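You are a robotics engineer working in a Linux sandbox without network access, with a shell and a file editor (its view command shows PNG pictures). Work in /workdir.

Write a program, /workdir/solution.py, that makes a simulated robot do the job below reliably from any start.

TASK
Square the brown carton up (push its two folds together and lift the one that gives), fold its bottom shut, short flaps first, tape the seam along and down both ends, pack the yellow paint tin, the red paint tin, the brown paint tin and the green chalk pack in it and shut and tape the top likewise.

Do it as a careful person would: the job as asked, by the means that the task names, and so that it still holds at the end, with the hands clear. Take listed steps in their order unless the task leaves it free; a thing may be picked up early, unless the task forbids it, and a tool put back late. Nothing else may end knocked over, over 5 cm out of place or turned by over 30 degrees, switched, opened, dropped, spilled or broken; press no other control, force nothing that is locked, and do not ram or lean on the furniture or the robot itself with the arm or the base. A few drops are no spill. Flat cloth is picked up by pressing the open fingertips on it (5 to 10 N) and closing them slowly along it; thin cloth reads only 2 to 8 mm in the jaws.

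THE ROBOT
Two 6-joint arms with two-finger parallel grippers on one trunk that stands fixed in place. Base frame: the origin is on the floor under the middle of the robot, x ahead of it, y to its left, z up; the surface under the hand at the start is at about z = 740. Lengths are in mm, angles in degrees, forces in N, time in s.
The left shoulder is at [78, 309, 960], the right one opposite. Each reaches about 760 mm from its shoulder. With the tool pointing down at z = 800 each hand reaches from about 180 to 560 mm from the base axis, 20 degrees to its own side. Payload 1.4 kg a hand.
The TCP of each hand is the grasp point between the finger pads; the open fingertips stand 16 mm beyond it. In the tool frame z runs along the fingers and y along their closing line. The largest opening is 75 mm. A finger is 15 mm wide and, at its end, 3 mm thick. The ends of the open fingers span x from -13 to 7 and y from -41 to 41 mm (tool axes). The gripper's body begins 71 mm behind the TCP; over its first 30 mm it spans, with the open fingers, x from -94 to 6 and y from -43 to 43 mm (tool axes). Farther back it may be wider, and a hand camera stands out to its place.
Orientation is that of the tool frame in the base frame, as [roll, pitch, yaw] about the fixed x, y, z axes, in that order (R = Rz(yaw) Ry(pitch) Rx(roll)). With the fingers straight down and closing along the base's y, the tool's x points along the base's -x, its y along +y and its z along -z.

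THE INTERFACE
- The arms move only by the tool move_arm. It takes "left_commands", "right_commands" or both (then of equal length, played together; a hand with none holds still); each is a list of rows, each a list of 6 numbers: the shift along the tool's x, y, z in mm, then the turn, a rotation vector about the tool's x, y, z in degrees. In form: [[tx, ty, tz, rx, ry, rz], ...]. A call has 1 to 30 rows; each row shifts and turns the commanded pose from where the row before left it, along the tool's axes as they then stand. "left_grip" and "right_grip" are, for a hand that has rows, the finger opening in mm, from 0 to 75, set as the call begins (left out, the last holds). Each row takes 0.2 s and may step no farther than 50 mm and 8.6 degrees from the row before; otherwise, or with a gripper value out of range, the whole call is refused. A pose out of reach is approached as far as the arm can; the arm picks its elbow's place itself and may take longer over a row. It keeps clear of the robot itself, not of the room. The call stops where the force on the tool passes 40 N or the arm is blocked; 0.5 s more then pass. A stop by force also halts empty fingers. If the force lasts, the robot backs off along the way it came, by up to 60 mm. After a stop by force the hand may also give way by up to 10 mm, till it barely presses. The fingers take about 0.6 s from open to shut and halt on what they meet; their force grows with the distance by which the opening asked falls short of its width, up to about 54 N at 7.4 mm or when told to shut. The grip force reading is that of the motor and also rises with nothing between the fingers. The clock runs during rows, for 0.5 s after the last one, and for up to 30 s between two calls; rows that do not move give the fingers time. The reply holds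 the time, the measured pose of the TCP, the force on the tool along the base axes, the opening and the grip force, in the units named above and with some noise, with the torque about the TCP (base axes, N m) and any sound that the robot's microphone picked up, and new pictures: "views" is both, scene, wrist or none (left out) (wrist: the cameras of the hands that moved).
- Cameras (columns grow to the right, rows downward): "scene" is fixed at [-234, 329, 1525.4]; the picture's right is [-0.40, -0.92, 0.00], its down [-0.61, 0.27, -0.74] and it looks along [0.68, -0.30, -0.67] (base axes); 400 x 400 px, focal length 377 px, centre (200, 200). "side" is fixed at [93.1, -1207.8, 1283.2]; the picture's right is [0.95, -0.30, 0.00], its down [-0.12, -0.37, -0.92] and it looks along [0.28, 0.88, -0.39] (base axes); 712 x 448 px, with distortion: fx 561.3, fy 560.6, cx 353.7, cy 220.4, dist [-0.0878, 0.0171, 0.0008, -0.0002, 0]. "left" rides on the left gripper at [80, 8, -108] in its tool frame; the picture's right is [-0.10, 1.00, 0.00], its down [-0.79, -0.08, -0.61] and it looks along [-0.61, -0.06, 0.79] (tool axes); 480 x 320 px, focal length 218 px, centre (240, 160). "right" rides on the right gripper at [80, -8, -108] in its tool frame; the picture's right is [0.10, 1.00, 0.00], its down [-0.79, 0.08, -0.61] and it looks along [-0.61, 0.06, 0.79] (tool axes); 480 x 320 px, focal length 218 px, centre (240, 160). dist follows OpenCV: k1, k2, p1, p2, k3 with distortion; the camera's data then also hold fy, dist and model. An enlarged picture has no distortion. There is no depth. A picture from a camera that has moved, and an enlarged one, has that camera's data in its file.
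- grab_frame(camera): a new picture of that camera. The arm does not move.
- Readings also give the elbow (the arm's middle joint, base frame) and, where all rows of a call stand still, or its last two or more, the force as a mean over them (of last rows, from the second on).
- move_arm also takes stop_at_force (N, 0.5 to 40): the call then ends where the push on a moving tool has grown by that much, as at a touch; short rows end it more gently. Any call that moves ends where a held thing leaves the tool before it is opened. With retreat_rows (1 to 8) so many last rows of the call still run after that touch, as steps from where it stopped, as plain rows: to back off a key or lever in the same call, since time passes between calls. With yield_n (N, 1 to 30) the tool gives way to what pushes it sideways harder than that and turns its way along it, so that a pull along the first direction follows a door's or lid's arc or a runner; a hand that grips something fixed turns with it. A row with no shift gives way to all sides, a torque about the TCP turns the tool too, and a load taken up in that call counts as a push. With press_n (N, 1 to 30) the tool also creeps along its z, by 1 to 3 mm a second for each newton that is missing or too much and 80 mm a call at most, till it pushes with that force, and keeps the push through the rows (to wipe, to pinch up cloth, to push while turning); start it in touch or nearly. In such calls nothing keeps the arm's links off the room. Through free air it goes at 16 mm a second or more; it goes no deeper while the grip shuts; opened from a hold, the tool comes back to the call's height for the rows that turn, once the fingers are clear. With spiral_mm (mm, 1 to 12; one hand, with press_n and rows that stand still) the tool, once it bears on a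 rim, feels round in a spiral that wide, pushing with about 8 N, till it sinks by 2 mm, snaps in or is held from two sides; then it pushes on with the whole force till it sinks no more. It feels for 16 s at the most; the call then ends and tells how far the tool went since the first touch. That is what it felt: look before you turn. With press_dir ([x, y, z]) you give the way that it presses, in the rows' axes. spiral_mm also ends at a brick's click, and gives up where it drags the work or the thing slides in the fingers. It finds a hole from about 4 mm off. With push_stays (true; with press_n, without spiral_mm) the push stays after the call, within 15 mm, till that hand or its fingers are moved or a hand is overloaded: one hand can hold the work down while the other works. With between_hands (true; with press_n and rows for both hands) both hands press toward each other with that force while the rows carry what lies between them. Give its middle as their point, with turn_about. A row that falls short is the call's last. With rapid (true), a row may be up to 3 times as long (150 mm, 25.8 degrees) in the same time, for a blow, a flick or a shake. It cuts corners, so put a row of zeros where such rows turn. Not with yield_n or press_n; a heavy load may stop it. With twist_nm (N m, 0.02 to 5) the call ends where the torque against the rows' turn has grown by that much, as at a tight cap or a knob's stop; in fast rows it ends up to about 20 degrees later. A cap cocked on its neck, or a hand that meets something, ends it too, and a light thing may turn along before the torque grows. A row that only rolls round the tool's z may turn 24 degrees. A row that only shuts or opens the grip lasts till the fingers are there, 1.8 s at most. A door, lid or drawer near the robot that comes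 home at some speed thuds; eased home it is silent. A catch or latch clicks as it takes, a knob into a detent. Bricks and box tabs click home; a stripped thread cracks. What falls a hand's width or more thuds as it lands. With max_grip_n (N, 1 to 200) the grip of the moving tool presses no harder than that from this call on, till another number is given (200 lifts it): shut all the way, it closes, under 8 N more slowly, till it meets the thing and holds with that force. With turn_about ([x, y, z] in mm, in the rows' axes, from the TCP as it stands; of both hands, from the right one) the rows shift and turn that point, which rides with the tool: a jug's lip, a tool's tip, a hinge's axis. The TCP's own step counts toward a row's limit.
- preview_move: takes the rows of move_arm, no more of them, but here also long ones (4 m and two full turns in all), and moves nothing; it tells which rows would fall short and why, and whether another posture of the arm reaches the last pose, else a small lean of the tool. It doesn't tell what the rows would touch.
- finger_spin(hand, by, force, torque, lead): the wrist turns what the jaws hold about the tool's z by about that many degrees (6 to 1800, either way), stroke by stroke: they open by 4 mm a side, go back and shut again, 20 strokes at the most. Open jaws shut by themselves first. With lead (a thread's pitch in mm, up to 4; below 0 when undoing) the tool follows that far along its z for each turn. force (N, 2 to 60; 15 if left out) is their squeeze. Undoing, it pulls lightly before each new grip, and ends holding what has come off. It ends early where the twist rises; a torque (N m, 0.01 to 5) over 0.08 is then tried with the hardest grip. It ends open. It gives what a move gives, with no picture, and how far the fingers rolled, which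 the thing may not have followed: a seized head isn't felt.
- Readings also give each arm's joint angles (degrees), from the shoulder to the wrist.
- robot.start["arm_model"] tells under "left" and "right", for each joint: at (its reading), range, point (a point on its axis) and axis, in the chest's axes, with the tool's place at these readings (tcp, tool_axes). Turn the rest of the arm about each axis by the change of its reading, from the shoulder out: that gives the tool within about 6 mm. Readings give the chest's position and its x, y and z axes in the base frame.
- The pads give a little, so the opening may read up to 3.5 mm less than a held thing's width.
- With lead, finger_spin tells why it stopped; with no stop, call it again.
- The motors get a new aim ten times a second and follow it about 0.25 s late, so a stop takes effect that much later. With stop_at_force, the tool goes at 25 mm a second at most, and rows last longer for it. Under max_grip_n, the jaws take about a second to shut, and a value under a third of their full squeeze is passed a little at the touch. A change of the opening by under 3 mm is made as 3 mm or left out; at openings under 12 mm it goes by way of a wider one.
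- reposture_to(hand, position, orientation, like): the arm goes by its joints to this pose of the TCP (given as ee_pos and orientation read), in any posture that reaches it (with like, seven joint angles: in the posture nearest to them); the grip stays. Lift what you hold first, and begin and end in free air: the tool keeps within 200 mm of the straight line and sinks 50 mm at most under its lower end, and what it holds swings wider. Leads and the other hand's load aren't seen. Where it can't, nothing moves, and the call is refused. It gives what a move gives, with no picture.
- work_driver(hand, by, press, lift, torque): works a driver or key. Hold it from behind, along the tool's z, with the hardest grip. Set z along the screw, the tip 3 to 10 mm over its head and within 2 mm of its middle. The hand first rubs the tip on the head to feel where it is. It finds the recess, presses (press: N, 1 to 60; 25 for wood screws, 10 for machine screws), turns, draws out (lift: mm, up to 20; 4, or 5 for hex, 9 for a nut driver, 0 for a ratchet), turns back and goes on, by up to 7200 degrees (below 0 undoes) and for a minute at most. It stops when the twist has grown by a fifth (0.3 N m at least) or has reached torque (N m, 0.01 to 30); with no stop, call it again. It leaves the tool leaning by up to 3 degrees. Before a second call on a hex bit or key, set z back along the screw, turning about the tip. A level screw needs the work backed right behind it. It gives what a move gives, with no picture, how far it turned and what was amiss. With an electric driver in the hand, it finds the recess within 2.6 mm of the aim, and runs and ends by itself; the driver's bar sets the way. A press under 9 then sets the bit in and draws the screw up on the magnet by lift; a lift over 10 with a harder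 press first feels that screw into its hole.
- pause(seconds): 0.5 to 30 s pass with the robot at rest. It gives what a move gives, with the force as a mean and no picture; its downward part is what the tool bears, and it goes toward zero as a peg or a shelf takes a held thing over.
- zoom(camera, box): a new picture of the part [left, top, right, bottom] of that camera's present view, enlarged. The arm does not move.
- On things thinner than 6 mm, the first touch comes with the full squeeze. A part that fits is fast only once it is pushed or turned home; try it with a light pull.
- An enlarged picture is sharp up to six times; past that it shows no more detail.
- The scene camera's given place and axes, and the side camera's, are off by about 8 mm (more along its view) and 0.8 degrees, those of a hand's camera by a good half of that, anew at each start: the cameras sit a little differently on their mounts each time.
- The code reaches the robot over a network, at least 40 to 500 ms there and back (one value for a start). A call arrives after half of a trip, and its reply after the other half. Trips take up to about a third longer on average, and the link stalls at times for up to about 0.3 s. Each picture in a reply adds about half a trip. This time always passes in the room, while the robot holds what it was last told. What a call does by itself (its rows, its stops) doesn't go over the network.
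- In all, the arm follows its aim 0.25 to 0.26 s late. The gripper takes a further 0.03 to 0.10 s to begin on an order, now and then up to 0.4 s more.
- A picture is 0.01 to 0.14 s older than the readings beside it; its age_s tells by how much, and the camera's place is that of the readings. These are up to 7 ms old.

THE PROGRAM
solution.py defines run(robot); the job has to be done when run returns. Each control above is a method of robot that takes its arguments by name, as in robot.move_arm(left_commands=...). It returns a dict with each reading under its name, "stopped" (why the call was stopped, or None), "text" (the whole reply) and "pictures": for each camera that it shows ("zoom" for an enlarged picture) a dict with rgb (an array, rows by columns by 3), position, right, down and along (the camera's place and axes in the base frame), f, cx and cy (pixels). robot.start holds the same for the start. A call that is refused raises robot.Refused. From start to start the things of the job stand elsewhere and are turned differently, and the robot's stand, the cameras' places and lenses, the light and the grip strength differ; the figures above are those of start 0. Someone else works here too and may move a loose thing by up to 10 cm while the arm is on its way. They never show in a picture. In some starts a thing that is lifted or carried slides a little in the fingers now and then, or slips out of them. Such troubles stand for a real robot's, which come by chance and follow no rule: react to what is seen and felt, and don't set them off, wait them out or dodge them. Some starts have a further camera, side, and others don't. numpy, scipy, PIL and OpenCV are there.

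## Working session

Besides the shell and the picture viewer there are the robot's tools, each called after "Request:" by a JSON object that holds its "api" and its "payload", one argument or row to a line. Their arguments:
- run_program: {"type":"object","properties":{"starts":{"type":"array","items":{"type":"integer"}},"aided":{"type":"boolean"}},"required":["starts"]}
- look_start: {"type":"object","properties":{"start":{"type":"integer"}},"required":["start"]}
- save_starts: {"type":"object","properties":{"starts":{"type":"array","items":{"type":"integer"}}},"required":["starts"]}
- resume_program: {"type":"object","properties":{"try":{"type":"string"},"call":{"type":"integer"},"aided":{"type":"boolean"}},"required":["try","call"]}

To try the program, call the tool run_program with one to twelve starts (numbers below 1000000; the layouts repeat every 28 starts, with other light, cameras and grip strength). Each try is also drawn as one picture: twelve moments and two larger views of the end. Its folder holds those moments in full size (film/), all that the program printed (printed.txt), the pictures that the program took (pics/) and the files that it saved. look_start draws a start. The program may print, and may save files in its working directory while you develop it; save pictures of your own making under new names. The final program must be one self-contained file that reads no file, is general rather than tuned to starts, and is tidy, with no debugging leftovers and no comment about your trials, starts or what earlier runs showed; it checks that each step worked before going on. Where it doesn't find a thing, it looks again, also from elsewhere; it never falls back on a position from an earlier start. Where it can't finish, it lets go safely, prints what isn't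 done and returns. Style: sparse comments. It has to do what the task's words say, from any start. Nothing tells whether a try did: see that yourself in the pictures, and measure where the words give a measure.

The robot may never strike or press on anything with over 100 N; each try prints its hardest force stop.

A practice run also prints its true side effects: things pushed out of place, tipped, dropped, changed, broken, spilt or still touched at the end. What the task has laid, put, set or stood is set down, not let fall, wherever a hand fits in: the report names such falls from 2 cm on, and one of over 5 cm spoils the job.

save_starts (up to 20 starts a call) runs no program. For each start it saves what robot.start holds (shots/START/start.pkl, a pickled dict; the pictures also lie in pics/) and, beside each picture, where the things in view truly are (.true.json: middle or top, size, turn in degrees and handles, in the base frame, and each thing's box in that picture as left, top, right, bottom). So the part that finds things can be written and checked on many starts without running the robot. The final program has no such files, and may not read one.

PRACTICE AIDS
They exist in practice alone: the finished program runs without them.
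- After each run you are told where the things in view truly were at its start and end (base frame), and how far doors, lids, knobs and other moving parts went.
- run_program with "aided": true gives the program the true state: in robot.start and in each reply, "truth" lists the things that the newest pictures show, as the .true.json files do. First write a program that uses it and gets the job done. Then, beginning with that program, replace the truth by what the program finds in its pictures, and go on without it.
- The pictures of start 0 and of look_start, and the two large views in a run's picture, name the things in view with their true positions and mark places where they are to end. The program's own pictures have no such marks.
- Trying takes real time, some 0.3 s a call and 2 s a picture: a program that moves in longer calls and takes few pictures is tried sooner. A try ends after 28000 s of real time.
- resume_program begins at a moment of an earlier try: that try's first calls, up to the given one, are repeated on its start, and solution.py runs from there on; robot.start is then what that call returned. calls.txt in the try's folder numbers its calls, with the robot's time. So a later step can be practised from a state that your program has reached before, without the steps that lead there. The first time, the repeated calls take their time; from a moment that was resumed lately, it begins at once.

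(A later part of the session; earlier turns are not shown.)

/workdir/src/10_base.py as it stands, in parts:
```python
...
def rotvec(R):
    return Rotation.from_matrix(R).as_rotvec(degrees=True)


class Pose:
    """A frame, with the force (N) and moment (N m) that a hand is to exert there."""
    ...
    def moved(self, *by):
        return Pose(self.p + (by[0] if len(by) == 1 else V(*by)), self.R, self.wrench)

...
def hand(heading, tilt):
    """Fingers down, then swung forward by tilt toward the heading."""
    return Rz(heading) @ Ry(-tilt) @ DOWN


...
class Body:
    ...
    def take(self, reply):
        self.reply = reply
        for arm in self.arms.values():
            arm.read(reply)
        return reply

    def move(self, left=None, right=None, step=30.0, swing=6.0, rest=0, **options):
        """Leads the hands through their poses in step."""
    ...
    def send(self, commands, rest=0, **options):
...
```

```bash
cd /workdir; cat src/20_sight.py
```

```text
# ---------------------------------------------------------------- sight

SHEET = Pose((0, -96.5, 0), Rx(63))
FLAT = 2.2


def ramp(x, low, high):
    return np.clip((x - low) / (high - low), 0, 1)


def sample(image, pixels):
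    flat = (pixels.reshape(-1, pixels.shape[-2], 2) - 0.5).astype(np.float32)
    values = cv2.remap(image, flat, None, cv2.INTER_LINEAR)
    return values.reshape(pixels.shape[:-1] + image.shape[2:])


class View:
    """A hand camera's picture, with a map for each colour, judged against the pale table."""

    def __init__(self, picture, arm):
        self.arm, self.q = arm, arm.q
        self.f, self.centre = picture['f'], V(picture['cx'], picture['cy'])
        self.rgb = cv2.GaussianBlur(picture['rgb'].astype(np.float32), (0, 0), 0.7)
        tone = np.log(self.rgb + 4)
        tone -= np.median(tone[tone[..., 2] >= np.percentile(tone[..., 2], 88)], axis=0)
        a, b, light = tone[..., 0] - tone[..., 1], tone[..., 1] - tone[..., 2], tone.mean(2)
        hue, depth = atan(b, a), np.hypot(a, b)

        def colour(low, high, pale, deep):
            off = np.abs(wrap(hue - (low + high) / 2)) - (high - low) / 2
            return ramp(off, 10, 0) * ramp(depth, pale, deep)

        self.maps = {
            'card': colour(44, 70, 0.08, 0.28),
            'tape': colour(48, 68, 0.42, 0.55),
            'yellow': colour(72, 90, 0.3, 0.7) * ramp(light, -1.3, -1.0),
            'red': colour(-8, 15, 0.15, 0.4),
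            'brown': colour(24, 40, 0.08, 0.25) * ramp(light, -0.2, -0.45),
            'green': colour(112, 150, 0.12, 0.35),
            'pale': ramp(depth, 0.2, 0.12) * ramp(light, -0.6, -0.4),
            'ink': ramp(light, -0.2, -0.45)}
        robot = np.uint8((light < -0.9) & (b < 0.08) & (a < 0.08))
        self.light, self.shown = light, np.float32(1 - cv2.dilate(cv2.erode(robot, np.ones((5, 5))), np.ones((11, 11))))

    def camera(self):
        return self.arm.true(self.q) @ self.arm.mount

    def project(self, points):
        p = self.camera().inverse()(points)
        return self.centre + self.f * p[..., :2] / np.maximum(p[..., 2:], 1)

    def outline(self, parts):
        """Points along the silhouette of convex parts: the two corners that each lies between, its share and normal."""
        pixels = self.project(np.vstack(parts))
        starts = np.cumsum([0] + [len(part) for part in parts])
        hulls = [i + cv2.convexHull(np.float32(pixels[i:j]), returnPoints=False)[:, 0] for i, j in zip(starts, starts[1:])]
        rows = []
        for hull in hulls:
            for i, j in zip(hull, np.roll(hull, -1)):
                n = int(min(np.linalg.norm(pixels[j] - pixels[i]), 600) / 5 + 0.7)
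                rows += [(i, j, (k + 0.5) / n) for k in range(n)]
        i, j, t = np.reshape(rows, (-1, 3)).T
        i, j, t = np.int32(i), np.int32(j), t[:, None]
        corners = np.vstack(parts)
        points = self.project(corners[i] * (1 - t) + corners[j] * t)
        normals = unit(pixels[j] - pixels[i]) @ [[0, -1], [1, 0]]
        keep = ((points > 2) & (points < 2 * self.centre - 2)).all(1)
        for hull in hulls:
            edges = pixels[np.roll(hull, -1)] - pixels[hull]
            for out in (1, 3):
                spokes = (points + out * normals)[:, None] - pixels[hull]
                keep &= (spokes[..., 0] * edges[:, 1] - spokes[..., 1] * edges[:, 0]).max(1) > 0
        return i[keep], j[keep], t[keep], points[keep], normals[keep]

    def edges(self, parts, colour, reach):
        """The outline's points that have an edge of this colour within reach, with where it lies, and their share."""
        i, j, t, points, normals = self.outline(parts)
        if not len(i):
            return i, j, t, points, normals, 0
        steps = np.arange(-reach - 4, reach + 4.1, 0.5)
        lines = points[:, None] + steps[:, None] * normals[:, None]
        like, shown = sample(self.maps[colour], lines), sample(self.shown, lines)
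        window = lambda values, start: np.stack([values[:, start + k:len(steps) - 16 + start + k] for k in range(6)])
        clear = np.minimum(window(shown, 1).min(0), window(shown, 10).min(0)) > 0.9
        score = (window(like, 1).mean(0) - window(like, 10).mean(0)) * clear
        best = (score * (1 - 0.4 * (steps[8:-8] / reach) ** 2)).argmax(1)
        good = score[np.arange(len(i)), best] > 0.35
        near = points + steps[8 + best, None] * normals
        fine = np.arange(-3, 3.1, 0.25)
        rgb = sample(self.rgb, near[:, None] + fine[:, None] * normals[:, None])
        slope = np.einsum('nkc,nc->nk', rgb[:, 4:] - rgb[:, :-4], rgb[:, -1] - rgb[:, 0])
        weight = np.maximum(slope - 0.6 * slope.max(1, keepdims=True), 1e-6)
        found = near + (weight @ fine[2:-2] / weight.sum(1))[:, None] * normals
        return i[good], j[good], t[good], found[good], normals[good], clear[:, len(steps) // 2 - 8].sum()


def fit(views, shape, colour, x, spread, reaches=(25, 16, 10, 6, 4, 2.5)):
    """Fits the silhouette of shape(x) to the views. Returns x and the share of the outline that is seen there."""
    x, spread = np.array(x, float), np.array(spread, float)
    prior = x.copy()
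    for reach in reaches:
        parts = shape(x)
        matches = [view.edges(parts, colour, reach) for view in views]

        def misses(x):
            corners = np.vstack(shape(x))
            return np.concatenate([((view.project(corners[i] * (1 - t) + corners[j] * t) - found) * normals).sum(1)
                                   for view, (i, j, t, found, normals, _) in zip(views, matches)])

        miss = misses(x)
        slopes = np.stack([(misses(x + step) - miss) * 100 for step in np.diag(spread / 100)], 1)
        change = np.zeros(len(x))
        for _ in range(8):
            weighted = slopes.T / (1 + ((miss + slopes @ change) / (0.3 * reach)) ** 2) / max(4, reach)
            firmness = weighted @ slopes + np.eye(len(x))
            change = -np.linalg.solve(firmness, weighted @ miss + (x - prior) / spread)
        x = x + change * spread
    miss = misses(x)
    fit.miss = miss  #DEV
    return x, (np.abs(miss) < 2).sum() / max(sum(m[-1] for m in matches), 15)


def colour_at(views, colour, points):
    """The mean of a colour over the views that show these points, and how many do."""
    total, count = 0, 0
    for view in views:
        pixels = view.project(points)
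        shown = sample(view.shown, pixels)
        total, count = total + shown * sample(view.maps[colour], pixels), count + shown
    return total / np.maximum(count, 0.5), count


def hunt(views, colour, inside, outside, spots, yaws=(0,)):
    """The spot and yaw at which a pattern's inside points best show a colour and its outside points don't."""
    best = (-np.inf, None)
    for yaw in yaws:
        like = colour_at(views, colour, np.float32(spots[:, None] + np.vstack([inside, outside]) @ Rz(yaw).T))[0]
        scores = like[:, :len(inside)].mean(1) - like[:, len(inside):].mean(1)
        if scores.max() > best[0]:
            best = scores.max(), np.r_[spots[scores.argmax(), :2], yaw]
    return best


def grid(xs, ys, step):
    return slab(np.arange(xs[0], xs[1] + 1, step), np.arange(ys[0], ys[1] + 1, step), [TABLE])


def around(spot, radius, step):
    return grid(spot[0] + V(-radius, radius), spot[1] + V(-radius, radius), step)


def slab(xs, ys, zs):
    return V(*[(x, y, z) for x in xs for y in ys for z in zs])


def drum(radius, zs, step=15):
    return V(*[(radius * cos(a), radius * sin(a), z) for a in range(0, 360, step) for z in zs])


@dataclass(frozen=True)
class Carton:
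    """Where the carton rests and how it is folded.

    Its frame lies in the middle of the walls, x along the long ones and z toward the upper end. Roll is the turn
    from standing so, shear the angle between the walls. The flaps go round from the long one at -y; 0 is straight.
    """
    x: float
    y: float
    yaw: float
    roll: float = -90
    shear: float = FLAT
    upper: tuple = (0, 0, 0, 0)
    lower: tuple = (0, 0, 0, 0)

    def at(self, spot, **changes):
        return replace(self, x=spot[0], y=spot[1], yaw=spot[2], **changes)

    @property
    def spot(self):
        return V(self.x, self.y, self.yaw)

    @property
    def frame(self):
        R = Rz(self.yaw) @ Rx(-self.roll)
        return Pose((self.x, self.y, TABLE - (boards(self.shear, self.upper, self.lower) @ R[2]).min()), R)

    @property
    def rim(self):
        return self.frame @ Pose((0, 0, 50.5))

    @property
    def parts(self):
        return list(self.frame(boards(self.shear, self.upper, self.lower)))

    @property
    def block(self):
        corners = boards(self.shear, self.upper, self.lower).reshape(-1, 3)
        low, high = corners.min(0), corners.max(0)
        return Block(self.frame @ Pose((low + high) / 2), *(high - low) / 2)


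@lru_cache(200)
def boards(shear, upper, lower):
    lean = V(70 * cos(shear), 70 * sin(shear), 0)
    corners = V([-100, 0, 0], [100, 0, 0], [100, 0, 0], [-100, 0, 0]) + np.outer((-1, -1, 1, 1), lean)
    found = []
    for k, start in enumerate(corners):
        along = corners[(k + 1) % 4] - start
        width, wall = np.linalg.norm(along), Pose(start, Rz(atan(along[1], along[0])))
        found.append(wall(slab((-1.5, width + 1.5), (-3.5, 0), (-50.5, 50.5))))
        for end, angle in ((1, upper[k]), (-1, lower[k])):
            flap = wall @ Pose((0, 0, end * (50.5 - 3.5 * (k % 2))), Rx(-end * angle))
            found.append(flap(slab((3, width - 3), (-3.5, 0), (0, end * 71))))
    return np.array(found)


def find_carton(views, guess):
    """The carton near where it is thought to be, and the share of its outline that the views bear out."""
    def carton(x):
        return guess.at(x, shear=x[3], upper=tuple(x[4:8]), lower=tuple(x[8:]))

    flat = guess.shear < 5
    spread = [30, 30, 10, 0.01 if flat else 12 if guess.shear < 60 else 3] + [0.01 if flat or abs(a - 90) < 0.1 else 8 for a in guess.upper]
    spread += [0.01 if flat or abs(a - 90) < 0.1 else 3 for a in guess.lower]

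    def from_spot(spot):
        """Folds that are far from the guess have to fit clearly better, since the leaflet's drawings look like card."""
        folds = np.r_[guess.shear, guess.upper, guess.lower]
        whole = fit(views, lambda x: guess.at(x).parts, 'card', spot, spread[:3], (25, 16, 10))[0]
        near = fit(views, lambda x: carton(x).parts, 'card', np.r_[whole, folds], spread, (8, 6, 4, 2.5))
        far = near if near[1] > 0.9 else fit(views, lambda x: carton(x).parts, 'card', np.r_[spot, folds], spread)
        return far if far[1] > near[1] + 0.04 else near

    x, seen = from_spot(guess.spot)
    if seen < 0.7:
        home = guess.at((0, 0, 0))
        walls = np.vstack(home.parts[::3]) - TABLE * UP
        inside = (walls - walls.mean(0)) * 0.9 + walls.mean(0)
        half = np.abs(np.vstack(home.parts)[:, :2]).max(0) + 15
        outside = np.vstack([slab((-half[0], half[0]), half[1] * V(-0.7, 0, 0.7), [0]),
                             slab(half[0] * V(-0.7, 0, 0.7), (-half[1], half[1]), [0])])
        spot = hunt(views, 'card', inside, outside, around(guess.spot, 150, 10), guess.yaw + np.arange(-45, 46, 7.5))[1]
        x, seen = max((x, seen), from_spot(spot), key=lambda found: found[1])
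    return carton(x), seen


def tape_shown(views, rim):
    """How much of the seam and of each end below it differs from the card on both sides; None where no view tells."""
    parts = [(UP, slab(range(-90, 91, 10), [0], [3.5]))]
    parts += [(V(end, 0, 0), slab([103.5 * end], [0], range(-8, -37, -4))) for end in (1, -1)]
    for normal, line in parts:
        points, shares = rim(line + V(-42, -7, 7, 42)[:, None, None] * (0, 1, 0)), []
        for view in views:
            pixels = view.project(points)
            shown = sample(view.shown, pixels).min(0) > 0.9
            if shown.mean() > 0.5 and unit(rim.inverse()(view.camera().p) - line.mean(0)) @ normal > 0.25:
                tone = np.log(sample(view.rgb, pixels) + 4)
                contrast = np.linalg.norm(tone[1:3] - (tone[0] + tone[3]) / 2, axis=2).min(0)
                tape_shown.contrast.append(np.percentile(contrast[shown], (10, 50)).round(2).tolist())  #DEV
                shares.append(np.mean(contrast[shown] > 0.075))
        yield max(shares, default=None)
tape_shown.contrast = []  #DEV


def camera_place(views):
    """Where a hand's camera sits in the tool frame, from where it sees the tips of the open fingers."""
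    view = views[0]
    dark = cv2.resize(np.percentile([v.light for v in views], 90, axis=0), None, fx=4, fy=4) < -0.6
    across, sums = 0, 0
    for tip in V([4.8, -39.5, 13.3], [4.8, 39.5, 13.3]):
        x, y = np.int32(4 * view.project(view.arm.true(view.q)(tip)))
        labels = cv2.connectedComponents(np.uint8(dark[y - 130:y + 130, x - 160:x + 160]))[1]
        rows, columns = np.nonzero(labels == 1 + np.bincount(labels.ravel(), minlength=2)[1:].argmax())
        if len(rows) < 50 or rows.min() == 0:
            return None
        top = rows < rows.min() + 14
        pixel = V(columns[top].mean() + x - 159.5, rows[top].mean() + y - 129.5) / 4
        ray = unit(view.arm.mount.R @ V(*(pixel - view.centre), view.f))
        square = np.eye(3) - np.outer(ray, ray)
        across, sums = across + square, sums + square @ tip
    seat = np.linalg.solve(across, sums)
    return seat if np.linalg.norm(seat - view.arm.told.p) < 20 else None


def fit_arms(views, spot):
    """Fits both arms' joint offsets, bases and camera mounts to pictures of the flat carton."""
    arms = list(dict.fromkeys(view.arm for view in views))
    mounts, spread = [], [30, 30, 6, 1]
    for arm in arms:
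        seat = camera_place([view for view in views if view.arm is arm])
        mounts.append(Pose(arm.mount.p if seat is None else seat, arm.mount.R))
        spread += [1.2] * 3 + [3] * 3 + [10, 4, 8] + [5 if seat is None else 0.7] * 3 + [0.5] * 3

    def shape(x):
        for arm, mount, own in zip(arms, mounts, x[4:].reshape(len(arms), -1)):
            arm.offset, arm.base, arm.mount = own[:6], own[6:9], mount @ Pose(own[9:12], turn(own[12:]))
        return [part + x[3] * unit((part - V(*x[:2], 0)) * (1, 1, 0)) for part in Carton(*x[:3]).parts]

    x, seen = fit(views, shape, 'card', np.r_[spot, np.zeros(len(spread) - 3)], spread, (50, 40, 30, 20, 12, 7, 4, 2.5))
    shape(x)
    return x[:3], seen


def find_flat(views):
    """The flat carton's x, y and yaw, roughly."""
    inside = slab((-150, -75, 0, 75, 150), (-100, -35, 35, 100), [8])
    outside = np.vstack([slab((-195, 195), (-100, -35, 35, 100), [8]), slab((-150, -75, 0, 75, 150), (-145, 145), [8])])
    _, x = hunt(views, 'card', inside, outside, grid((220, 720), (-480, 200), 20), range(-140, 40, 10))
    score, x = hunt(views, 'card', inside, outside, around(x, 30, 10), x[2] + np.arange(-9, 10, 3))
    return x if score > 0.4 else None


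def turned_round(views, flat):
    """Whether the slots in the flat carton's upper layer show that it lies the other way round."""
    def slot(u):
        lines = level(*flat)(slab(u + np.arange(-6, 7), np.r_[-115:-55:10, 65:125:10], [10])).reshape(13, -1, 3)
        light = np.sum([sample(view.light * view.shown, view.project(lines)).mean(1) for view in views], axis=0)
        return light.min() - np.median(light)

    return slot(30) < slot(-30)


def find_thing(views, name, spots, old=None):
    """A thing's x, y, yaw and the height at which it seems to stand, or None."""
    colour, turns = name, [np.arange(-180, 180, 10) if old is None else V(0, -10, 10)]
    if name == 'gun':
        colour, shapes = 'red', [[drum(37, (54, 55)), slab((-190, -64), (-34.5, -14), (15, 43))]]
        inside = np.vstack([drum(22, [55], 90), slab((-180, -145, -110, -74), [-23], [35])])
        outside = np.vstack([drum(55, [55], 90), slab((-165, -105), (-60, 14), [35]), slab((-203, -52), [-23], [35])])
    elif name == 'green':
        turns, shapes = np.arange(-105, 75, 15).reshape(4, 3), [[slab((-37.5, 37.5), (-22.5, 22.5), (0, 26))]]
        inside, outside = slab((-30, 0, 30), (-15, 15), [22]), np.vstack([slab((-25, 25), (-38, 38), [22]), drum(55, [22], 180)])
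    else:  # a tin's label goes only part of the way round, so its lid may be all that has its colour
        lid = drum(25, (30, 38))
        turns, shapes = [V(0)], [[lid, drum(23, (3.5, 30))], [lid]]
        inside, outside = np.vstack([drum(17, [37], 45), [0, 0, 37]]), drum(34, [37], 45)
    spread = 8, 8, 10 if name in ('gun', 'green') else 0.001, 3
    found = [hunt(views, colour, inside, outside, spots, yaws + (0 if old is None else old[2])) for yaws in turns]
    starts = [x for score, x in found if score > 0.35] + [old] * (old is not None)
    find_thing.score, find_thing.seen = max(score for score, x in found), 0  #DEV
    if not starts:
        return None
    reaches = (6, 4, 3, 3) if old is None else (14, 9, 6, 4, 3, 3)
    x, seen = max((fit(views, lambda x: [level(*x)(part) for part in parts], colour, [*start[:3], TABLE], spread, reaches)
                   for start in starts for parts in shapes), key=lambda found: found[1])
    find_thing.seen = seen  #DEV
    return x if seen > 0.35 else None


def find_grip(view, grip, spread):
    """The hold on the tape gun by the edge of its roll: how far it is shifted and turned in the jaws from this one."""
    def held(x):
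        return grip @ Pose(x[:3], Ry(x[3]))

    tool, roll = view.arm.true(view.q), drum(55, (5, 53), 10)
    x, seen = max((fit([view], lambda x: [(tool @ held(x).inverse())(roll)], colour, np.zeros(4), spread, (20, 14, 9, 6, 4, 3))
                   for colour in ('tape', 'card')), key=lambda found: found[1])
    print('grip', x, seen)  #DEV
    if seen < 0.3 or abs(x[3]) > 12:
        raise Trouble('the tape gun has slipped in the hand')
    return held(x)


def find_leaflet(views):
    """The leaning leaflet's x, y and yaw, by its two rows of drawings."""
    inside = SHEET(slab(np.add.outer((-146, -49, 49, 146), (-22, 22)).ravel(), (65, 200), [0]))
    outside = SHEET(np.vstack([slab((-146, -49, 49, 146), (15, 122), [0]), slab((-205, 205), (65, 200), [0])]))
    _, x = hunt(views, 'ink', inside, outside, grid((550, 950), (-500, 200), 16), range(-130, -49, 8))
    score, x = hunt(views, 'ink', inside, outside, around(x, 20, 5), x[2] + np.arange(-8, 9, 2))
    find_leaflet.score = score  #DEV
    return x if score > 0.4 else None


def find_table(views, spot):
    """The outline of the table top on which this spot lies."""
    points = grid((100, 800), (-800, 800), 5).reshape(141, -1, 3)
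    (pale, count), card = colour_at(views, 'pale', points), colour_at(views, 'card', points)[0]
    flat = np.hypot(*(points - spot)[..., :2].T).T < 100
    top = cv2.morphologyEx(np.uint8((pale > 0.6) | flat), cv2.MORPH_OPEN, np.ones((5, 5)))
    labels = cv2.connectedComponents(cv2.dilate(top, np.ones((3, 3))) | np.uint8((card > 0.6) & (points[..., 1] < spot[1] + 250)))[1]
    mine = (labels == np.median(labels[flat])) & (pale > 0.6) & (top > 0)
    return cv2.convexHull(np.float32(points[mine][:, :2]))
```

```bash
cd /workdir; awk '$1>=996 && $1<=1020' runs/113_start63/trace.txt | cut -c1-200;  awk '$1>=985 && $1<=1060' runs/113_start63/log.txt | cut -c1-200; echo; awk '$1>=30 && $1<=35' runs/113_start73/trace.txt | cut -c1-200; awk '$1>=1059 && $1<=1063' runs/113_start29/trace.txt | cut -c1-200; grep -E "station taping" runs/113_start28/log.txt
```

```text
997 r tip [ 352.4 -619.7  801.5] err [ 5.4  0.3 -0.5] rot [ 0.2 -0.2  0.1] F [0. 0. 0.] [-0.7  0.  -7.1] w 21.8
999 r tip [650.   57.  972.9] err [12.8 -2.2 -3.8] rot [-0.4  0.6 -0.6] F [0. 0. 0.] [ 6.2  4.  -2.7] w 21.8
1000 r tip [ 636.6   62.8 1009.4] err [-0.6  3.7 32.7] rot [ 2.6 -6.2  1.4] F [0. 0. 0.] [18.8  5.6 -1.9] w 21.8
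1001 l tip [ 293.9  402.7 1019.6] err [-3.8  0.7 -2.4] rot [-0.   0.3  0.5] F [0. 0. 0.] [4.3 1.1 2.8] w 74.8
1002 l tip [ 293.8  402.7 1019.6] err [-3.9  0.7 -2.4] rot [-0.   0.3  0.5] F [0. 0. 0.] [3.4 0.7 2.3] w 74.8
1004 r tip [ 403.8 -608.5  784.3] err [ 53.6  11.2 -19.6] rot [ 3.5 -8.8  2.3] F [0. 0. 0.] [ 0.4 -0.2 -3. ] w 21.8
1005 r tip [ 352.8 -617.   811.1] err [2.5 2.8 7.2] rot [ 3.3 -1.9 -1.4] F [0. 0. 0.] [ 4.1 -8.1 -5.5] w 21.8
1006 r tip [ 352.4 -616.1  776.7] err [ 2.1  3.6 10.9] rot [ 2.8 -2.1 -1.4] F [0. 0. 0.] [-0.1 -0.6 -2.7] w 21.8
1007 r tip [ 356.1 -613.8  767.9] err [5.8 5.9 2.1] rot [ 0.8 -0.9  0.2] F [0. 0. 0.] [ 1.6 -3.4 -3.7] w 21.8
1008 r tip [ 354.2 -619.   767. ] err [3.9 0.7 1.1] rot [ 0.2 -1.  -0.1] F [0. 0. 0.] [-0.4  3.3 -3.4] w 21.8
1009 r tip [ 352.4 -618.1  767.4] err [2.1 1.6 1.5] rot [ 0.7 -0.7 -0.3] F [0. 0. 0.] [-1.6  3.5 -4.2] w 21.8
1010 r tip [ 353.2 -621.   767.1] err [ 3.  -1.3  1.2] rot [ 0.2 -1.  -0.4] F [0. 0. 0.] [ 0.8 -2.  -3.4] w 21.8
1011 r tip [ 352.4 -615.2  768.1] err [2.1 4.5 2.3] rot [ 1.1 -0.4  0. ] F [0. 0. 0.] [ 0.5 -0.1 -3.9] w 21.8
1012 r tip [ 352.9 -614.8  760.8] err [2.6 4.9 5. ] rot [ 0.6 -0.7  0.1] F [0. 0. 0.] [ 0.3 -0.2 -1.9] w 21.8
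1013 r tip [ 351.6 -615.5  755.8] err [ 1.3  4.2 -0.1] rot [ 0.4 -0.3  0.1] F [0. 0. 0.] [ 0.3 -2.6  2.1] w 21.8
1014 r tip [ 350.9 -614.3  755.2] err [ 0.7  5.5 -0.6] rot [ 0.6 -0.2  0.2] F [0. 0. 0.] [-1.2  0.7  1.4] w 75.0
1015 r tip [ 340.  -629.3  831.9] err [-2.3  0.6 -2.2] rot [ 1.7  0.2 -1. ] F [0. 0. 0.] [-0.6  1.8 -1.9] w 75.0
1017 r tip [ 306.3 -403.9 1043.7] err [ 3.5 -3.9 19.5] rot [ 3.1 -1.8 -1.4] F [0. 0. 0.] [ 3.8 -2.8  4. ] w 75.0
1018 r tip [ 299.3 -398.3 1024.1] err [-3.4  1.7 -0.1] rot [-0.3  0.4  1. ] F [0. 0. 0.] [ 3.2 -3.3  2.7] w 75.0
1019 l tip [ 357.1  180.3 1030.1] err [-3.4  1.2 -0.9] rot [-0.  -0.1  0.1] F [0. 0. 0.] [-2.6  0.8 -1.9] w 74.8
985 close gun [ 373.6 -547.1   51.5  741.7] [ 374.2 -547.6   51.4  741.1] 0.65 0.93 true [ 374.7 -550.2  769. ] 50.00 0
987 close gun [ 374.2 -547.6   51.4  741.1] [ 376.4 -544.1   51.8  740.5] 0.75 0.93 true [ 374.7 -550.2  769. ] 50.00 0
996 grip [ 2.6  2.4 -1.2 -0. ] 0.90
999 TRAVEL AGAIN right [ -0.5   6.1 -11.5   6.2   0.1  -0.2]
1000   LIMIT right [ -0.6  20.   63.   36.   14.   39.  -16. ]
1000 TRAVEL AGAIN right [ 0.1 -3.6  3.9 -6.8 -1.4 -0.4]
1000 TROUBLE Trouble('the arm does not get where it is sent') tape run_tape travel
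1004 TRAVEL AGAIN right [ 3.3  6.9 -5.  -3.9 -9.4  0.2]
1016 close gun [ 376.4 -544.1   51.8  740.5] [ 376.1 -542.9   52.1  741.6] 0.87 0.94 true [ 377.1 -545.9  769. ] 51.00 0
1017 TRAVEL AGAIN right [-3.   1.9 -6.5  4.3 -3.8 -0.9]
1024 look [459 94 -15.3 r0 s92 U39,86,43,85 L90,90,90,90] 0.90 | true [457.3  93.1 792.5] y-14.8 t90 s87 kt=40 ft=41 lt=88 rt=88
1024 station taping_room [460  90 -16] 5.36 4.66
1026 close gun [ 376.1 -542.9   52.1  741.6] [ 376.5 -543.4   51.9  740.9] 0.62 0.93 true [ 377.1 -545.9  769. ] 51.00 0
1028 close gun [ 376.5 -543.4   51.9  740.9] [ 378.7 -540.1   52.3  742. ] 0.65 0.99 true [ 377.1 -545.9  769. ] 51.00 0
1037 grip [ 2.9  2.4 -2.8  0. ] 0.89
1038 STOP stopped in row 6 (right hand): the held thing left the tool; the commanded pose is now the measured one
1038 missed gun 0.00
1044 close gun [ 374.4 -538.7   54.5  740.3] [ 374.2 -540.    53.8  740.9] 0.65 0.94 true [ 374.9 -542.4  769. ] 53.00 0
1046 close gun [ 374.2 -540.    53.8  740.9] [ 376.4 -536.4   54.3  741. ] 0.67 0.88 true [ 374.9 -542.4  769. ] 53.00 0
1054 grip [ 3.6  3.  -0.8  0. ] 0.90

30 r tip [ 203.5 -240.   977.6] err [-0.5  0.8 -0.6] rot [0.4 0.2 0.7] F [0. 0. 0.] [2.  0.7 2.5] w 74.9
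32 r tip [ 221.8 -287.2  946.7] err [-5.3  1.1  2. ] rot [ 1.   3.1 -4.8] F [0. 0. 0.] [-1.   2.1  1.2] w 74.9
33 r tip [ 221.8 -287.3  946.6] err [-5.3  1.   1.9] rot [ 0.9  3.1 -4.8] F [0. 0. 0.] [-1.2  2.5  2.2] w 74.9
34 l tip [ 302.1  401.8 1023. ] err [-0.3  0.8 -0.5] rot [-0.  -0.   0.1] F [0. 0. 0.] [ 2.4 -0.5  2.3] w 74.9
35 l tip [ 302.   401.8 1022.9] err [-0.4  0.8 -0.6] rot [-0.  -0.   0.1] F [0. 0. 0.] [2.6 0.3 1.9] w 74.9
1059 r tip [310.5  99.1 991.9] err [-1.5 -1.5 -0.3] rot [-0.3  0.2 -0.4] F [-0.2  0.2 -7. ] [ 1.2 -0.5  4.2] w 21.7
1060 l tip [507.   10.1 888.8] err [ 4.7 -2.   9.3] rot [ 0.2 -0.6 -0.3] F [0. 0. 0.] [4.4 0.1 0.9] w 0.0
1061 l tip [497.9  12.6 867.4] err [ -4.4   0.5 -12.1] rot [0.1 2.1 0.3] F [0. 0. 0.] [ 9.5 -1.6  0. ] w 0.0
1062 l tip [499.   11.6 876.8] err [-3.3 -0.5 -2.7] rot [-0.   0.8 -0.2] F [0. 0. 0.] [-5.8  1.  -2.6] w 0.0
1063 l tip [500.   13.  877.1] err [-2.3  0.9 -2.4] rot [ 0.1  0.6 -0.1] F [0. 0. 0.] [ 2.3 -1.4 -0.8] w 0.0
411 station taping_room [ 385 -120  -34] 10.00 -406.41
431 station taping_room [ 385 -120  -34] 10.00 10
951 station taping_room [445 120 -16] -2.17 -494.11
972 station taping_room [445 120 -16] -2.17 -43.84
994 station taping_room [445 120 -16] -2.17 -2.26
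```

```bash
cd /workdir; grep -E "SHORT|TRAVEL AGAIN" runs/11[123]_*/log.txt | cut -c1-260; grep -l reposture -r runs/*/solution.py | head; grep -rn "reposture" NOTES* notes* 2>/dev/null | head
```

```text
runs/112_start45/log.txt:32 SHORT 32 (row 13 (row 13: the arm would meet the robot's body; short by 4.0 mm and 1.0 degrees))
runs/112_start59/log.txt:558 TRAVEL AGAIN right [-0.1  1.5 -4.1  4.5  0.6 -2.4]
runs/112_start65/log.txt:28 SHORT 28 (row 22 (row 22: the arm would meet the robot's body; short by 8.0 mm and 5.0 degrees))
runs/112_start65/log.txt:38 TRAVEL AGAIN right [-4.2  2.3 -2.3  2.4 -1.3  0.5]
runs/113_start29/log.txt:1060 TRAVEL AGAIN left [ 0.1  2.7 -7.7  4.7  0.3 -0.3]
runs/113_start38/log.txt:915 TRAVEL AGAIN right [-0.2  3.7 -6.6  3.8  0.6 -1.1]
runs/113_start48/log.txt:207 SHORT 207 (row 2 (row 2: the arm would meet the robot's body; short by 8.0 mm and 1.0 degrees))
runs/113_start48/log.txt:275 TRAVEL AGAIN right [-1.   3.  -5.9  2.8  0.4  0.6]
runs/113_start48/log.txt:780 TRAVEL AGAIN right [ 0.6 -2.   4.1 -2.7 -0.2  0.7]
runs/113_start63/log.txt:999 TRAVEL AGAIN right [ -0.5   6.1 -11.5   6.2   0.1  -0.2]
runs/113_start63/log.txt:1000 TRAVEL AGAIN right [ 0.1 -3.6  3.9 -6.8 -1.4 -0.4]
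runs/113_start63/log.txt:1004 TRAVEL AGAIN right [ 3.3  6.9 -5.  -3.9 -9.4  0.2]
runs/113_start63/log.txt:1017 TRAVEL AGAIN right [-3.   1.9 -6.5  4.3 -3.8 -0.9]
runs/113_start73/log.txt:32 SHORT 32 (row 10 (row 10: the arm would meet the robot's body; short by 5.0 mm and 4.0 degrees))
runs/113_start73/log.txt:32 TRAVEL AGAIN right [ 3.6  3.7 -2.5  1.8  1.9  8.4]
runs/113_start73/log.txt:33 SHORT 33 (row 1 (row 1: the arm would meet the robot's body; short by 4.0 mm and 3.0 degrees))
runs/113_start73/log.txt:33 TRAVEL AGAIN right [ 3.7  3.7 -2.4  1.7  2.1  8.5]
```

```bash
cd /workdir; cat > scratch/exp_sync.py <<'EOF'


def run(robot):
    np.set_printoptions(precision=1, suppress=True, linewidth=200)
    b = Body(robot); a = b.right
    def show(t): print(t, 'read-cmd', a.reading.p - a.command.p, rotvec(a.reading.R @ a.command.R.T), [v for k, v in b.reply.items() if 'reach' in k], b.reply['stopped'])
    A = Pose((450, -300, 1000), hand(0, 25))
    b.move(right=A, rest=2); show('A')
    c = a.command
    b.send({'right': [c.moved(350, 0, 0)]}); show('far')
    b.send({'right': [c]}, rest=2); show('back')
    b.send({'right': [c.moved(350, 0, 0), c]}, rest=2); show('far and back in one')
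    b.send({'right': [c.moved(-300, 200, 0)]}); show('body')
    b.send({'right': [c]}, rest=2); show('back')
    b.send({'right': [c.moved(0, 0, 30)]}); show('up')
    r = robot.reposture_to(hand='right', position=c.p.tolist(), orientation=Rotation.from_matrix(c.R).as_euler('xyz', degrees=True).tolist(), like=b.reply['right_joint angles'])
    b.take(r); a.command = c; show('reposture'); print(r['text'][:600])
    b.send({'right': [c.moved(0, 0, 30), c]}, rest=2); show('after')
    b.send({'right': [c.moved(-30, 0, 0), c]}, rest=2); show('after')
EOF
cat src/10_base.py scratch/exp_sync.py | grep -v '#DEV' > solution.py
```

```text
(no output)
```

Request:
{"api": "run_program", "payload": {
  "starts": [0],
  "aided": true
}}

```text
start 0: the program ran to its end; ended at 19 s after 10 calls; force stops 0; side effects: none; picture: runs/114_start0/film.png
truly, at the start (base frame, mm): yellow paint tin middle [368.0, 18.0, 759.0], turned 62.0 degrees; brown carton inside top [350.0, -192.0, 813.0], turned -110.0 degrees; red paint tin middle [369.0, 192.0, 759.0], turned 145.0 degrees; brown paint tin middle [469.0, 87.0, 759.0], turned 75.0 degrees; green chalk pack middle [279.0, 107.0, 753.0], turned -117.0 degrees; brown carton back wall middle [343.0, -339.0, 751.0], turned to 178.0 degrees (shut 90.0, open 0.0); brown carton back bottom flap middle [262.0, -309.0, 751.0], turned to 0.0 degrees (shut 90.0, open 0.0); brown carton left wall middle [402.0, -180.0, 748.0], turned to 2.0 degrees (shut 90.0, open 0.0); brown carton front bottom flap middle [311.0, -178.0, 742.0], turned to 0.0 degrees (shut 90.0, open 0.0); brown carton left bottom flap middle [325.0, -151.0, 748.0], turned to 0.0 degrees (shut 90.0, open 0.0); brown carton right wall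 middle [332.0, -367.0, 744.0], turned to 2.0 degrees (shut 90.0, open 0.0); brown carton right bottom flap middle [255.0, -338.0, 744.0], turned to -0.0 degrees (shut 90.0, open 0.0); brown carton back top flap middle [423.0, -369.0, 751.0], turned to 0.0 degrees (shut 90.0, open 0.0); brown carton front top flap middle [472.0, -238.0, 742.0], turned to 0.0 degrees (shut 90.0, open 0.0); brown carton left top flap middle [479.0, -209.0, 748.0], turned to 0.0 degrees (shut 90.0, open 0.0); brown carton right top flap middle [409.0, -396.0, 744.0], turned to -0.0 degrees (shut 90.0, open 0.0)
truly, at the end (base frame, mm): yellow paint tin middle [368.0, 18.0, 759.0], turned 62.0 degrees; brown carton inside top [350.0, -192.0, 813.0], turned -110.0 degrees; red paint tin middle [369.0, 192.0, 759.0], turned 145.0 degrees; brown paint tin middle [469.0, 87.0, 759.0], turned 75.0 degrees; green chalk pack middle [279.0, 107.0, 753.0], turned -117.0 degrees; brown carton back top flap middle [423.0, -369.0, 751.0], turned to 0.0 degrees (shut 90.0, open 0.0); brown carton front top flap middle [472.0, -238.0, 742.0], turned to 0.0 degrees (shut 90.0, open 0.0); brown carton left top flap middle [479.0, -209.0, 748.0], turned to 0.0 degrees (shut 90.0, open 0.0); brown carton back wall middle [343.0, -339.0, 751.0], turned to 178.0 degrees (shut 90.0, open 0.0); brown carton right top flap middle [409.0, -396.0, 744.0], turned to -0.0 degrees (shut 90.0, open 0.0); carton leaflet middle [658.0, -211.0, 873.0], turned -73.0 degrees; brown carton left wall middle [402.0, -180.0, 748.0], turned to 2.0 degrees (shut 90.0, open 0.0); brown carton right wall middle [332.0, -367.0, 744.0], turned to 2.0 degrees (shut 90.0, open 0.0); brown carton back bottom flap middle [262.0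, -309.0, 751.0], turned to 0.0 degrees (shut 90.0, open 0.0); brown carton front bottom flap middle [311.0, -178.0, 742.0], turned to 0.0 degrees (shut 90.0, open 0.0); brown carton left bottom flap middle [325.0, -151.0, 748.0], turned to 0.0 degrees (shut 90.0, open 0.0)
truly, parts that move: brown carton back wall turns from 90 (shut) to 0 (open) degrees: 178 at the start, 178 to 178 on the way, 178 at the end; brown carton back bottom flap turns from 90 (shut) to 0 (open) degrees: 0 at the start, 0 to 0 on the way, 0 at the end; brown carton left wall turns from 90 (shut) to 0 (open) degrees: 2 at the start, 2 to 2 on the way, 2 at the end; brown carton front bottom flap turns from 90 (shut) to 0 (open) degrees: 0 at the start, 0 to 0 on the way, 0 at the end; brown carton left bottom flap turns from 90 (shut) to 0 (open) degrees: 0 at the start, 0 to 0 on the way, 0 at the end; brown carton right wall turns from 90 (shut) to 0 (open) degrees: 2 at the start, 2 to 2 on the way, 2 at the end; brown carton right bottom flap turns from 90 (shut) to 0 (open) degrees: -0 at the start, -0 to -0 on the way, -0 at the end; brown carton back top flap turns from 90 (shut) to 0 (open) degrees: 0 at the start, 0 to 0 on the way, 0 at the end
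A read-cmd [ 1.   2.7 -0.9] [-0.   0.4 -0.3] [] None
far read-cmd [-221.7    1.9    0.6] [-0.   0.  -0.2] ["row 3 (row 3: the arm can't take that pose from this posture; short by 3.0 mm and 0.0 degrees)"] None
back read-cmd [-216.9   -2.1   -4.6] [-0.   0.  -0.4] [] None
far and back in one read-cmd [-217.7   -0.7    5. ] [-0.1 -1.2 -0.4] [] None
body read-cmd [ -22.8 -132.7   -4.1] [0.4 0.6 0.8] ['row 3 (row 3: joint 4 at its end (1 is at the shoulder); short by 13.0 mm and 0.0 degrees)'] None
back read-cmd [ -27.5 -130.3   -1.5] [ 0.   0.3 -0.6] [] None
up read-cmd [ -26.6 -129.9    1.7] [-0.2 -0.2 -0.4] [] None
reposture read-cmd [ 0.4 -0.4 -1.8] [0.  0.6 0.4] [] None
time_s: 15.9
left_ee_pos: [279.9, 434.0, 974.3]
left_orientation: [179.3, -0.5, -179.8]
left_contact_force: [0.2, 0.1, -0.2]
left_moment: [-0.01, -0.02, 0.0]
left_gripper_width: 75.1
left_finger_force: 0.1
left_joint angles: [-26.5, 5.3, 0.0, 100.4, 74.3, 90.8, -26.3]
left_elbow: [100.1, 320.0, 1223.0]
right_ee_pos: [450.4, -303.2, 1003.0]
right_orientation: [179.8, 25.4, -179.8]
right_contact_force: [5.1, -1.2, 2.9]
right_moment: [0.02, 0.04, 0.14]
right_gripper_width: 75.1
right_finger_force: 0.0
right_joint angles: [-0.6, 12.2, 0.0, 86.8, 55.6, 89.4, -0.8]
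right_elbow: [136.0, -300.9, 1217.
after read-cmd [0.4 1.2 0.8] [0.  0.6 0.4] [] None
after read-cmd [-3.   0.8  1.7] [0.  0.2 0.3] [] None
```

```bash
cd /workdir; awk '$1>=30 && $1<=36' runs/112_start45/trace.txt | cut -c1-130; echo; awk '$1>=26 && $1<=40' runs/112_start65/trace.txt | cut -c1-130; echo; awk '$1>=203 && $1<=216' runs/113_start48/trace.txt | cut -c1-130; grep -h SHORT runs/10[5-9]_*/log.txt runs/110_*/log.txt | cut -c1-150 | head -20
```

```text
30 r tip [ 366.9 -209.5  876.1] err [-1.2 -2.8 -0.1] rot [ 0.1 -0.  -0.5] F [0. 0. 0.] [-5.2 -1.9 -0.7] w 75.1
32 r tip [ 239.8 -300.8  946.7] err [ 3.1 -0.7  2.7] rot [-0.3  1.2 -0.1] F [0. 0. 0.] [1.1 2.5 2.7] w 75.1
34 r tip [ 334.8 -183.3  866.6] err [ 0.8 -2.2  0.1] rot [-0.4  1.4  0. ] F [0. 0. 0.] [-2.6  0.6 -0.3] w 75.1
36 r tip [ 149.  -141.8  945.8] err [1.4 1.4 2.8] rot [0.2 1.6 0.4] F [0. 0. 0.] [2.3 0.6 2.4] w 75.1

27 l tip [ 300.6  401.5 1024.1] err [-2.2  1.5 -0.1] rot [ 0.  -0.1  0.4] F [0. 0. 0.] [-3.3 -2.7 -4.6] w 75.0
28 r tip [ 238.6 -320.6  939.3] err [-1.8 -3.2  7.2] rot [ 2.3  1.2 -3.8] F [0. 0. 0.] [ 0.6 -0.6  1.5] w 75.0
30 r tip [ 403.  -250.2  898.7] err [  2.6 -13.8   5.2] rot [ 1.9  1.2 -3.8] F [0. 0. 0.] [-4.8 -1.9 -1.9] w 75.0
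32 r tip [ 264.9 -161.8  877.5] err [ 6.9 -1.8 11.1] rot [ 2.3  1.6 -3.9] F [0. 0. 0.] [ 2.8  2.9 -0.4] w 75.0
34 r tip [ 422.4 -191.6  893.9] err [  8.4 -16.9   6.6] rot [ 1.9  1.3 -4. ] F [0. 0. 0.] [-5.5 -0.1 -1. ] w 75.0
36 r tip [ 282.3 -161.4  909.4] err [ 8.4 -4.4 12.8] rot [ 2.3  1.4 -3.5] F [0. 0. 0.] [ 2.3 -0.3  2.1] w 75.0
38 r tip [ 296.6 -413.2 1024.4] err [ -6.2 -13.2   0.2] rot [ 2.2  1.7 -4.5] F [0. 0. 0.] [-3.7  4.2 -6.1] w 75.0
39 r tip [ 303.8 -399.8 1025.5] err [1.1 0.2 1.2] rot [0.4 0.2 0.2] F [0. 0. 0.] [ 4.7 -2.4  3.3] w 75.0
40 r tip [ 388.  -586.   817.3] err [-1.4 -1.4  1.8] rot [-0.3  0.1 -0.1] F [0. 0. 0.] [-3.5  4.9 -0.2] w 75.0

203 l tip [450.    4.3 747.2] err [-0.6  1.4 -1.2] rot [0.2 0.6 0.5] F [-0.2  1.4 -6. ] [-4.5  2.2  5.4] w 0.0
203 r tip [ 426.  -251.7  751.4] err [ 4.5 -0.9  2.4] rot [-0.1 -0.7 -0.7] F [-5.  -3.1 -6. ] [6.6 1.9 8.2] w 0.0
204 l tip [458.6   2.6 747.2] err [-1.7  1.4 -1.2] rot [0.1 0.5 0.4] F [-0.1  1.2 -6. ] [-5.5  2.4  5.1] w 0.0
204 r tip [ 408.3 -250.1  751.2] err [ 4.9 -2.4  2.2] rot [-0.2 -1.  -0.7] F [-5.  -2.9 -6. ] [6.3 0.8 6.6] w 0.0
205 l tip [468.7  -0.1 747. ] err [-1.1  1.8 -1.4] rot [0.1 0.5 0.5] F [ 0.1  0.9 -6. ] [-6.1  2.8  6.3] w 0.0
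205 r tip [ 391.  -246.5  750.6] err [ 5.1 -3.5  1.6] rot [-0.6 -1.2 -0.9] F [-5.  -2.6 -6. ] [ 7.8 -0.1  6.9] w 0.0
206 l tip [478.8  -4.6 746.8] err [-0.3  1.8 -1.5] rot [0.2 0.7 0.5] F [ 0.3  0.7 -6. ] [-6.8  1.3  5.3] w 0.0
206 r tip [ 373.9 -240.6  750.7] err [ 4.7 -3.8  1.7] rot [-1.  -1.4 -1. ] F [-5. -2. -6.] [ 6.1 -0.4  7.8] w 0.0
207 l tip [482.4  -6.4 746.7] err [-5.6  5.8 -1.7] rot [0.8 1.5 0.6] F [ 0.3  0.4 -6. ] [-7.2  3.1  6.4] w 0.0
207 r tip [ 369.3 -238.5  750.9] err [16.  -9.3  1.9] rot [-1.1 -1.3 -2.5] F [-5.  -1.5 -6. ] [ 5.3 -0.4  8.4] w 0.0
208 l tip [486.   -8.6 747.4] err [-2.1  3.6 -1. ] rot [0.5 1.  0.7] F [ 1.2 -0.5 -6. ] [-8.6  5.9  7.5] w 0.0
208 r tip [ 368.8 -237.   751.3] err [15.5 -7.8  2.3] rot [-0.9 -1.3 -2.2] F [-5.  -0.1 -6. ] [ 4.6 -2.7 11.2] w 0.0
209 l tip [488.2  -9.9 748.2] err [ 0.2  2.3 -0.2] rot [0.3 0.6 0.7] F [ 1.5 -1.  -6. ] [-2.8  1.5  5.8] w 0.0
209 r tip [ 368.  -236.4  751.3] err [14.6 -7.2  2.3] rot [-0.8 -1.2 -2.1] F [-5.   1.1 -6. ] [ 2.6 -2.1 10.4] w 0.0
210 l tip [488.2 -10.2 749.6] err [0.1 2.  1.2] rot [0.1 0.7 0.6] F [ 0.  0. -2.] [-3.5  1.6  2.7] w 0.0
210 r tip [ 371.2 -237.2  752.8] err [17.8 -8.   3.8] rot [-1.  -2.  -1.9] F [ 0.  0. -2.] [-1.4 -1.4  5.9] w 0.0
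211 l tip [489.7  -9.7 787.3] err [ 1.7  2.5 -4.1] rot [0.6 0.6 0.8] F [0. 0. 0.] [ 8.6 -6.  -2.5] w 0.0
211 r tip [ 364.9 -235.3  789.5] err [11.6 -6.1 -2.5] rot [-0.9  0.2 -1.3] F [0. 0. 0.] [ 0.2  0.6 -2. ] w 0.0
212 l tip [ 303.1  400.  1024.5] err [ 0.3 -0.   0.3] rot [ 0.2 -0.2  0.6] F [0. 0. 0.] [3.8 0.9 2.8] w 75.0
213 r tip [ 310.7 -402.7 1022.8] err [ 7.9 -2.7 -1.4] rot [-0.6  0.1 -1.5] F [0. 0. 0.] [ 3.1  1.1 -0.2] w 74.9
214 l tip [337.5 -35.7 959.1] err [-1.4 -1.9  3. ] rot [-0.3 -0.4 -0.6] F [0. 0. 0.] [-2.7  4.3 -1.4] w 75.0
216 l tip [ 302.   398.  1024.4] err [-0.7 -2.   0.2] rot [ 0.1 -0.1  0.4] F [0. 0. 0.] [5.4 0.8 4.6] w 75.0
218 SHORT 218 (row 6 (row 6: the arm would meet the other arm; short by 22.0 mm and 5.0 degrees))
377 SHORT 377 (row 1 (row 1: joint 4 at its end (1 is at the shoulder); short by 10.0 mm and 4.0 degrees))
383 SHORT 383 (row 1 (row 1: joint 4 at its end (1 is at the shoulder); short by 32.0 mm and 3.0 degrees))
223 SHORT 223 (row 11 (row 11: the arm would meet the other arm; short by 12.0 mm and 3.0 degrees))
192 SHORT 192 (row 2 (row 2: the arm would meet the robot's body; short by 8.0 mm and 1.0 degrees))grep: runs/110_*/log.txt: No such file or directory
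```

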